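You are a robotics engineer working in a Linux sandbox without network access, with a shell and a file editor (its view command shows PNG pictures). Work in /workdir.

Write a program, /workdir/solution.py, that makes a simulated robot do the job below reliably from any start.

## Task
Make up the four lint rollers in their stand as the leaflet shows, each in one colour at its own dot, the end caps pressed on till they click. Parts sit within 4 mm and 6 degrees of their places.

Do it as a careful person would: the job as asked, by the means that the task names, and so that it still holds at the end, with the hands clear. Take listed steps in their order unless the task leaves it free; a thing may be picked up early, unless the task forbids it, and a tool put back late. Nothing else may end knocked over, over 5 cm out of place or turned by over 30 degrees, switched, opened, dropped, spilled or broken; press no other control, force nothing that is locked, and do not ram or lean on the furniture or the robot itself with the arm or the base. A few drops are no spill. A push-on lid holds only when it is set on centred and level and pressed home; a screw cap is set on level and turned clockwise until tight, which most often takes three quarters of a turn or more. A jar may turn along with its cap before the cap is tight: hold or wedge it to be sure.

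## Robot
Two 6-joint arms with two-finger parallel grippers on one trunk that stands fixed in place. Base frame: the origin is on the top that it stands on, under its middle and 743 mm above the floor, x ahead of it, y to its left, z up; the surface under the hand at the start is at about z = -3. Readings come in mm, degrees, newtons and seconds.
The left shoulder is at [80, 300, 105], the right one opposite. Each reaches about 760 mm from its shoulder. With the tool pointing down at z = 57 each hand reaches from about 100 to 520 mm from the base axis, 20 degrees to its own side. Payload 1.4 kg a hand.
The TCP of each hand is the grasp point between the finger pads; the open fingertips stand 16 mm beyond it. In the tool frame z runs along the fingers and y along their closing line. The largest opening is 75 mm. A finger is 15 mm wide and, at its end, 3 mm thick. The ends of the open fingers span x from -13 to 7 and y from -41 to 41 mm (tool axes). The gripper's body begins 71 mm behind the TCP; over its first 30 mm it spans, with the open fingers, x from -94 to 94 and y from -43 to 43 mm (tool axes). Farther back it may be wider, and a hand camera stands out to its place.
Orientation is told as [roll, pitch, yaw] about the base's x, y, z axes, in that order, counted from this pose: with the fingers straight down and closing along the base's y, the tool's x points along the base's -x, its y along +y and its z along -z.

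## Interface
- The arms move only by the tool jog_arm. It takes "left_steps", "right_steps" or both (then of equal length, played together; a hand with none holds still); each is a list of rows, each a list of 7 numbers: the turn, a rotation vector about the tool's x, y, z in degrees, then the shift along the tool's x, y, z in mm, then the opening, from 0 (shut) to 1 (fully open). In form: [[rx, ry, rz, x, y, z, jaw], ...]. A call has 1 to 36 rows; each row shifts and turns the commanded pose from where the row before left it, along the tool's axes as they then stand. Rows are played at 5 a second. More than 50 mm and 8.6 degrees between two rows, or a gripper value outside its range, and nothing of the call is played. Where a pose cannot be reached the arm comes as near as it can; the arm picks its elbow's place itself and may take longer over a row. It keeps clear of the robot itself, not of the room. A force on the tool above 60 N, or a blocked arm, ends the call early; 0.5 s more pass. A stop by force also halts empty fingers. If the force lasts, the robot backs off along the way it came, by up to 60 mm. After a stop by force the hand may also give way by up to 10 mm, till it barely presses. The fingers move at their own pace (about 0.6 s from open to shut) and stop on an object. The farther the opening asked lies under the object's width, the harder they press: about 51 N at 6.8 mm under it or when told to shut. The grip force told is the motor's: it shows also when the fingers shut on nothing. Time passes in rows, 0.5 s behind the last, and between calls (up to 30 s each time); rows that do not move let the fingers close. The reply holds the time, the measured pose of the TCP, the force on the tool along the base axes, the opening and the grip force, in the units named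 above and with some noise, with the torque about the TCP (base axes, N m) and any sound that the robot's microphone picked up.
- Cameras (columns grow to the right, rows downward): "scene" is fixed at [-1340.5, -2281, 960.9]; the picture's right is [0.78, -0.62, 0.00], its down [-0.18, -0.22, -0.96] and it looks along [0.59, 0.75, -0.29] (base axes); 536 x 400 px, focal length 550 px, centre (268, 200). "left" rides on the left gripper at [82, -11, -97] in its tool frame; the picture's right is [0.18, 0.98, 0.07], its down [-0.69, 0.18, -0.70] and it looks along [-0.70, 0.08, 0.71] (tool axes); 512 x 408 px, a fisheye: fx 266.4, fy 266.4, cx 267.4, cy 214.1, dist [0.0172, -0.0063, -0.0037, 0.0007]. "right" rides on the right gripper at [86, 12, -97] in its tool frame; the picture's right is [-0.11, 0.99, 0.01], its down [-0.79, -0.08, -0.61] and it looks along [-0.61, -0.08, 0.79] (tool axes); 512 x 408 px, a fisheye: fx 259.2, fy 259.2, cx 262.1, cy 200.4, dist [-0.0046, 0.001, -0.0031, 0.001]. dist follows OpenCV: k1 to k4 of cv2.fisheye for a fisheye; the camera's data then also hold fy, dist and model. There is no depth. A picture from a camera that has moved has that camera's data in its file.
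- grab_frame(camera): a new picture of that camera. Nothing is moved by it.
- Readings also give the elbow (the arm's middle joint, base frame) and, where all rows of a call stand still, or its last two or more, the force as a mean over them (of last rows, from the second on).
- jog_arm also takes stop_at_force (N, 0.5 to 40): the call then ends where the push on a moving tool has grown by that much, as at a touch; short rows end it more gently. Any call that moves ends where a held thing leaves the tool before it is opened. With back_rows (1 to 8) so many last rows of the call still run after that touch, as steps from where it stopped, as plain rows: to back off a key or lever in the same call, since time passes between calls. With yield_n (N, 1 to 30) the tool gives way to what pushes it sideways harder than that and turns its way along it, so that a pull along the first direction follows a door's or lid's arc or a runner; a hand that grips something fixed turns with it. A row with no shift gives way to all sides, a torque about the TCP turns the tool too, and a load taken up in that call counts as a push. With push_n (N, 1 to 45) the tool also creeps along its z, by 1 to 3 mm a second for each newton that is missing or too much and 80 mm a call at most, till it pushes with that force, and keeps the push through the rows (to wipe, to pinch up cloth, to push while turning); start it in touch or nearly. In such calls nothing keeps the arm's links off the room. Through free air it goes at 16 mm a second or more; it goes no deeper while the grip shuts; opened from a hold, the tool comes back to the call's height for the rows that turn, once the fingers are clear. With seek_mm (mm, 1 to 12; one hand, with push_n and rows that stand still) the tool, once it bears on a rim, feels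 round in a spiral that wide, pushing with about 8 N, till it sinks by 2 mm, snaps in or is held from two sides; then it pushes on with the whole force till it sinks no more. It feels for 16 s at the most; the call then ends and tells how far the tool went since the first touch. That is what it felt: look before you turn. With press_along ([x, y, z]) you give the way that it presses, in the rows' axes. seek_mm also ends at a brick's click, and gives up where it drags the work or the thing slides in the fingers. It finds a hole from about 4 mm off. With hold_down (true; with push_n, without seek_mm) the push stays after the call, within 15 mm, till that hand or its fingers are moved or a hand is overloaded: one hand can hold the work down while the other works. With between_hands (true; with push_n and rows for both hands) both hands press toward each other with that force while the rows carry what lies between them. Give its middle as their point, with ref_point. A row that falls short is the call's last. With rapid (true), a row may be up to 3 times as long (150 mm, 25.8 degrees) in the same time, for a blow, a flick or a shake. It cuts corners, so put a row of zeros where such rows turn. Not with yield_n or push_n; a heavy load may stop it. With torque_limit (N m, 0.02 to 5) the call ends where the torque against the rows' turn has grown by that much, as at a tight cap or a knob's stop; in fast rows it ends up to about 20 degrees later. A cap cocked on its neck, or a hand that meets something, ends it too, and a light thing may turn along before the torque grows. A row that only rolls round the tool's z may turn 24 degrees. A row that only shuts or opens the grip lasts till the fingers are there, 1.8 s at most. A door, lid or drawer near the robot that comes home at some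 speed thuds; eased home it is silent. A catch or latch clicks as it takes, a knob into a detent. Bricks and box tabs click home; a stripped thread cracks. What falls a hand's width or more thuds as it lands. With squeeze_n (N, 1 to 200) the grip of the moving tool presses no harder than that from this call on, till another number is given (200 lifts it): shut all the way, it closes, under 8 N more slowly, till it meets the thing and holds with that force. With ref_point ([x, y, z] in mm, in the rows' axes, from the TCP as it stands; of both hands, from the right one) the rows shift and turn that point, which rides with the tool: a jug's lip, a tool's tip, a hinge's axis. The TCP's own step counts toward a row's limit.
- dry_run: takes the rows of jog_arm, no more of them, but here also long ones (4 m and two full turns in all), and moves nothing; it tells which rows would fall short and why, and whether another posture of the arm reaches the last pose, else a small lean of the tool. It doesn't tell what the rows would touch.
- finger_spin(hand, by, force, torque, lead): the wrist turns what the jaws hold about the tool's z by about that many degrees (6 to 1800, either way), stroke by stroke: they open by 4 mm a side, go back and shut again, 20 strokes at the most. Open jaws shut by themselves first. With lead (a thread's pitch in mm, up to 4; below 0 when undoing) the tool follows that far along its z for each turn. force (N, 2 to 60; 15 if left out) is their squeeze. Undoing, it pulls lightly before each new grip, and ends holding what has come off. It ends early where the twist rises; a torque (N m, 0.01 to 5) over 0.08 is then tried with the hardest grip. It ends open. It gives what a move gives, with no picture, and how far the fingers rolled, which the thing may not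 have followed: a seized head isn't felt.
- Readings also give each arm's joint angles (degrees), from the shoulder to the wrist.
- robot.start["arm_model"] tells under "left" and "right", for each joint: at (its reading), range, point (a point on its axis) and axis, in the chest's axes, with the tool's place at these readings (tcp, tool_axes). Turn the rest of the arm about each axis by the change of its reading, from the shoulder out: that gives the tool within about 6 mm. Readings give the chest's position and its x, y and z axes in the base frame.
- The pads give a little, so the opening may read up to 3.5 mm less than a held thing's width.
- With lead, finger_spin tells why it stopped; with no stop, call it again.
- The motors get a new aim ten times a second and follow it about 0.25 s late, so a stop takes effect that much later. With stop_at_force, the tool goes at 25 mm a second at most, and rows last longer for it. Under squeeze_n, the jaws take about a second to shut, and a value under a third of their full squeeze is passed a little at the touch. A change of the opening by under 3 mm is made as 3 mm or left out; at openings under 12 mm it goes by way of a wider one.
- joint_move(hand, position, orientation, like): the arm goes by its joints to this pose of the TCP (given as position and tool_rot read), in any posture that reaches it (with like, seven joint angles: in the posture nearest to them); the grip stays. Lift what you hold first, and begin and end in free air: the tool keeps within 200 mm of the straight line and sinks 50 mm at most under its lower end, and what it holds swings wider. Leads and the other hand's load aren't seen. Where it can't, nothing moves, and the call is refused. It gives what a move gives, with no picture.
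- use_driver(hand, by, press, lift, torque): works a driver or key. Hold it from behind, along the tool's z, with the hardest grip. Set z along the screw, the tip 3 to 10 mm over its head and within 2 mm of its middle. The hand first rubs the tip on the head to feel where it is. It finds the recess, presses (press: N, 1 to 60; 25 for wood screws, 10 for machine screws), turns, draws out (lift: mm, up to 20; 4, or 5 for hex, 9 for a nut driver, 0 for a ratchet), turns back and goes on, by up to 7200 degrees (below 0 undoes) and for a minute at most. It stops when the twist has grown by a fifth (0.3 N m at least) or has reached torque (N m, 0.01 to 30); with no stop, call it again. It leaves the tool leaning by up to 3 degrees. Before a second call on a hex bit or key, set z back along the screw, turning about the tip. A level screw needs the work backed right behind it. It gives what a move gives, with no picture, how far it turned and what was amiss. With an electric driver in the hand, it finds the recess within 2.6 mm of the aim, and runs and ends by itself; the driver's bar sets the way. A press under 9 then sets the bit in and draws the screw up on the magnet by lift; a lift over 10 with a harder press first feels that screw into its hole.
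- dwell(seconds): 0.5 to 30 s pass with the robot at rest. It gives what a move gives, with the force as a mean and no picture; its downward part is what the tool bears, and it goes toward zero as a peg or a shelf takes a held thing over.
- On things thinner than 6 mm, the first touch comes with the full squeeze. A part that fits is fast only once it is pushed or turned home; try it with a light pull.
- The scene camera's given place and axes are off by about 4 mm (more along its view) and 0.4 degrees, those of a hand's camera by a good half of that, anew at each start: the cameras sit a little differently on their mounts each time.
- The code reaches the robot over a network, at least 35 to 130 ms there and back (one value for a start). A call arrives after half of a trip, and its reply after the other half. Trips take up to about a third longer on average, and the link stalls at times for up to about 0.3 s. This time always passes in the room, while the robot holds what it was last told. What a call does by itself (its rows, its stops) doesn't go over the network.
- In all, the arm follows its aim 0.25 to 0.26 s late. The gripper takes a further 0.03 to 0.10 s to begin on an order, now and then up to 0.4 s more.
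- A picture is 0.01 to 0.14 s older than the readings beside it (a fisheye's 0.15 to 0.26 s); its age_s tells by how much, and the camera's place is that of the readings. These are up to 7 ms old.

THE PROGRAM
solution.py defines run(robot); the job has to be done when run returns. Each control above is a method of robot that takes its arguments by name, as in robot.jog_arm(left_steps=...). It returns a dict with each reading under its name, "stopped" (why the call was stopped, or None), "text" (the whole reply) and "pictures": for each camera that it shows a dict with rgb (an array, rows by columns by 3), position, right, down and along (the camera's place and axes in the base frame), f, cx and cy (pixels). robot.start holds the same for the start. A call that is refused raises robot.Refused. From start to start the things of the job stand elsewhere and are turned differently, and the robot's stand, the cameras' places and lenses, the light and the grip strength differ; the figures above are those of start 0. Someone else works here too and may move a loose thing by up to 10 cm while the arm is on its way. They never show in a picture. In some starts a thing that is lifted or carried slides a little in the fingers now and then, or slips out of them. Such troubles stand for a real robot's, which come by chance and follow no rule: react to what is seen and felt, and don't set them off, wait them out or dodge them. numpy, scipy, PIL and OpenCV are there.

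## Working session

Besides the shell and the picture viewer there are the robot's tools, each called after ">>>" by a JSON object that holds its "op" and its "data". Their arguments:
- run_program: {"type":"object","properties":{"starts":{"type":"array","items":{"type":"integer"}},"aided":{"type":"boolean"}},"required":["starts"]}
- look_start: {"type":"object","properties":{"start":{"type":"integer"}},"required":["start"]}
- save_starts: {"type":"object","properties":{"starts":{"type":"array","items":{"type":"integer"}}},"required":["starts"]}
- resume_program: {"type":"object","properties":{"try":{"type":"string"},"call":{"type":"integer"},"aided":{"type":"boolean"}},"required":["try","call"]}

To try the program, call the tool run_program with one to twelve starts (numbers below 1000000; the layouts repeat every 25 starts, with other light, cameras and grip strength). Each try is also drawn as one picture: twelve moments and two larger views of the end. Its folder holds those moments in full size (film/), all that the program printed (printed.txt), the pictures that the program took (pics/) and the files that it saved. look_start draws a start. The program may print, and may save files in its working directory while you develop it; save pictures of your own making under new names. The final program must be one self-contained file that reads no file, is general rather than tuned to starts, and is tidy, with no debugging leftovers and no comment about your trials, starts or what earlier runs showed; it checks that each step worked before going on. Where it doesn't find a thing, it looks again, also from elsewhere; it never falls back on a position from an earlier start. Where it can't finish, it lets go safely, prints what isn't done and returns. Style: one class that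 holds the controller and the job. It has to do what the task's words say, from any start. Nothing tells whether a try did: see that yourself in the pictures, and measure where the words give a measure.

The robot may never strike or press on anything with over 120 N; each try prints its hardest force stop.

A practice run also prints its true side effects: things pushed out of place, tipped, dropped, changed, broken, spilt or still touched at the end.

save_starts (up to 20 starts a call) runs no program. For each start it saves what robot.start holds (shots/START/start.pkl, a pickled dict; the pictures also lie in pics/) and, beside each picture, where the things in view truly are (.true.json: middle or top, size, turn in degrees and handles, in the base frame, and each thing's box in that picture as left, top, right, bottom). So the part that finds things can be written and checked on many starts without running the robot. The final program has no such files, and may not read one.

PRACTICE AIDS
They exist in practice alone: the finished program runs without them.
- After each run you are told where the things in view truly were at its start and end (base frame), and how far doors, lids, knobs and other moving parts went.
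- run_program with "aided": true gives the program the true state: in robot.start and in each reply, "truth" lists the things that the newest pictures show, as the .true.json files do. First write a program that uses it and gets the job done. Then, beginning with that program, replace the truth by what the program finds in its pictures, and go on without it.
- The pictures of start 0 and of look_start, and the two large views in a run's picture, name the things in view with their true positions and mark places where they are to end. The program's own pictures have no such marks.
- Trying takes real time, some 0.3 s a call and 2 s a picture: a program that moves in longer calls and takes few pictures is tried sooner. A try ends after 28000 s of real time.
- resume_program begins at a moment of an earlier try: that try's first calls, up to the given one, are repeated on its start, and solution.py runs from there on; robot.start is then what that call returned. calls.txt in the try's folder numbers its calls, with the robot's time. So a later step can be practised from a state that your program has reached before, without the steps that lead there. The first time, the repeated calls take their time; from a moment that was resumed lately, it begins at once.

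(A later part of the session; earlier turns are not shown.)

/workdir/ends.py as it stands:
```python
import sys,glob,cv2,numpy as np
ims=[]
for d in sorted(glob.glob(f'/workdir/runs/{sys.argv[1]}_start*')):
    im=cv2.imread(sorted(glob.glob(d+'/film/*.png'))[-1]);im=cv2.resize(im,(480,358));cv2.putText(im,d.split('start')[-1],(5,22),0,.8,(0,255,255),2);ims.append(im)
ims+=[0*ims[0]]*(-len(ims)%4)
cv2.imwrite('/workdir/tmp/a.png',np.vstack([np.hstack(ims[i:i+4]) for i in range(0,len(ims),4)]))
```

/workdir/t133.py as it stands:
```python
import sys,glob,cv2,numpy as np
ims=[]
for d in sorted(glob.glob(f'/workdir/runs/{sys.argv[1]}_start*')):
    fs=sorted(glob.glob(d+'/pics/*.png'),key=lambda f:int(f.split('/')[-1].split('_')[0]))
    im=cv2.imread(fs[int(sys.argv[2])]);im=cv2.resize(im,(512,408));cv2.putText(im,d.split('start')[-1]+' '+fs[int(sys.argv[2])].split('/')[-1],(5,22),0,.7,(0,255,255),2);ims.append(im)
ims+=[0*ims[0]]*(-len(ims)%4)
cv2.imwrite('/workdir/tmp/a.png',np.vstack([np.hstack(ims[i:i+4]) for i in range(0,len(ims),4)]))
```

```bash
cd /workdir && python ends.py 044 && cp tmp/a.png tmp/b.png && python t133.py 044 -4 && cmp solution.py tmp/final_043.py && cmp solution.py runs/044_start199/solution.py && echo same; cat runs/04[34]_start*/printed.txt | sed -E 's/row [0-9]+ \([a-z]+ hand\)//; s/(red|green|blue|orange|left|right) //' | sort | uniq -c; grep -l "left the tool" runs/04[34]_start*/printed.txt; grep -l "not where" runs/04[34]_start*/printed.txt | wc -l
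```

```text
same
     24 All four rollers are made up.
      8 Setback: stopped in : the held thing the tool; the commanded pose is now the measured one
      2 Setback: the arm was held up on its way
      1 Setback: the cap is not on its roller
      7 Setback: the cap is not where it was
      1 Setback: the hand does not get to the handle
      2 Setback: the handle is not where it was
      6 Setback: the ring is not where it was
runs/043_start156/printed.txt
runs/043_start159/printed.txt
runs/043_start169/printed.txt
runs/044_start188/printed.txt
runs/044_start193/printed.txt
13
```

View /workdir/tmp/b.png

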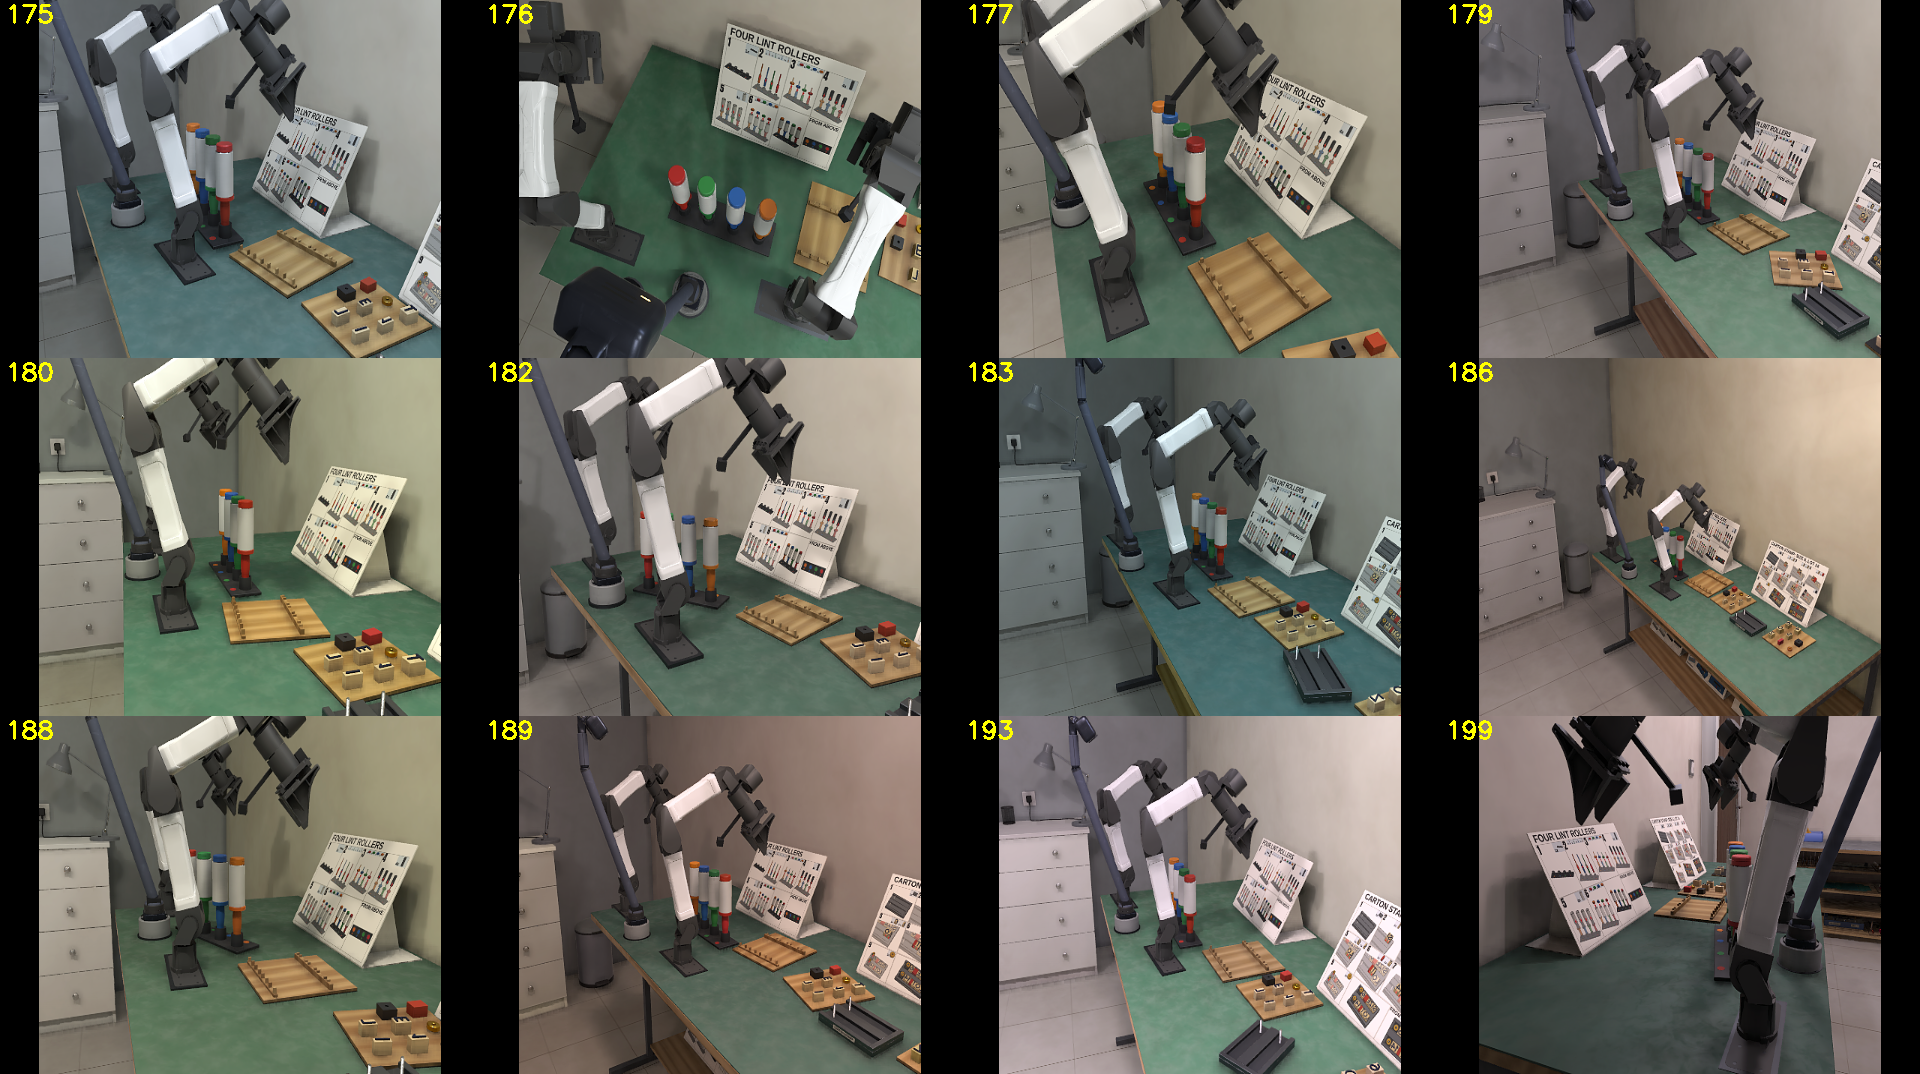

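View /workdir/tmp/a.png

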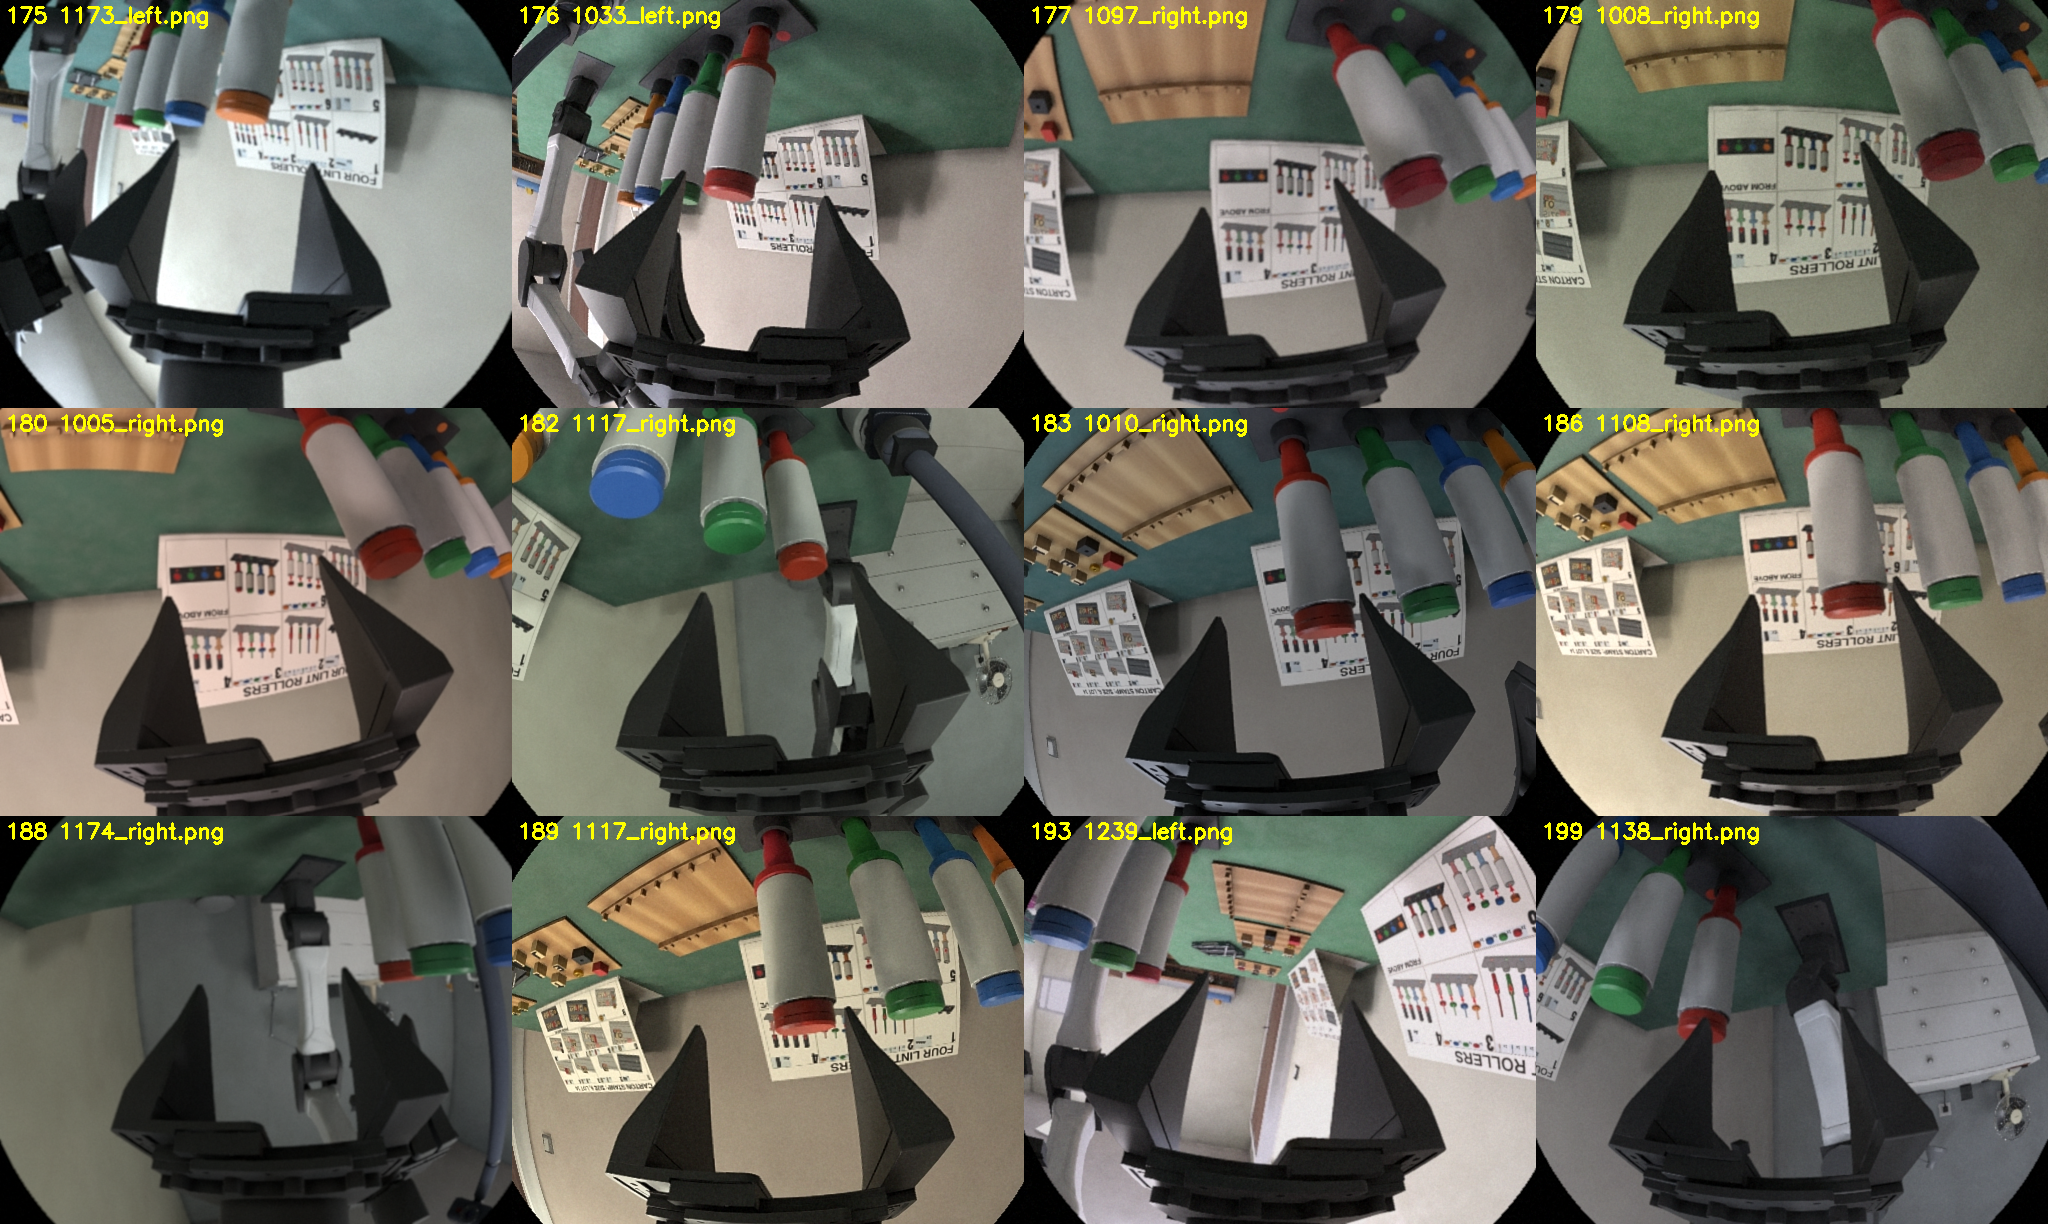

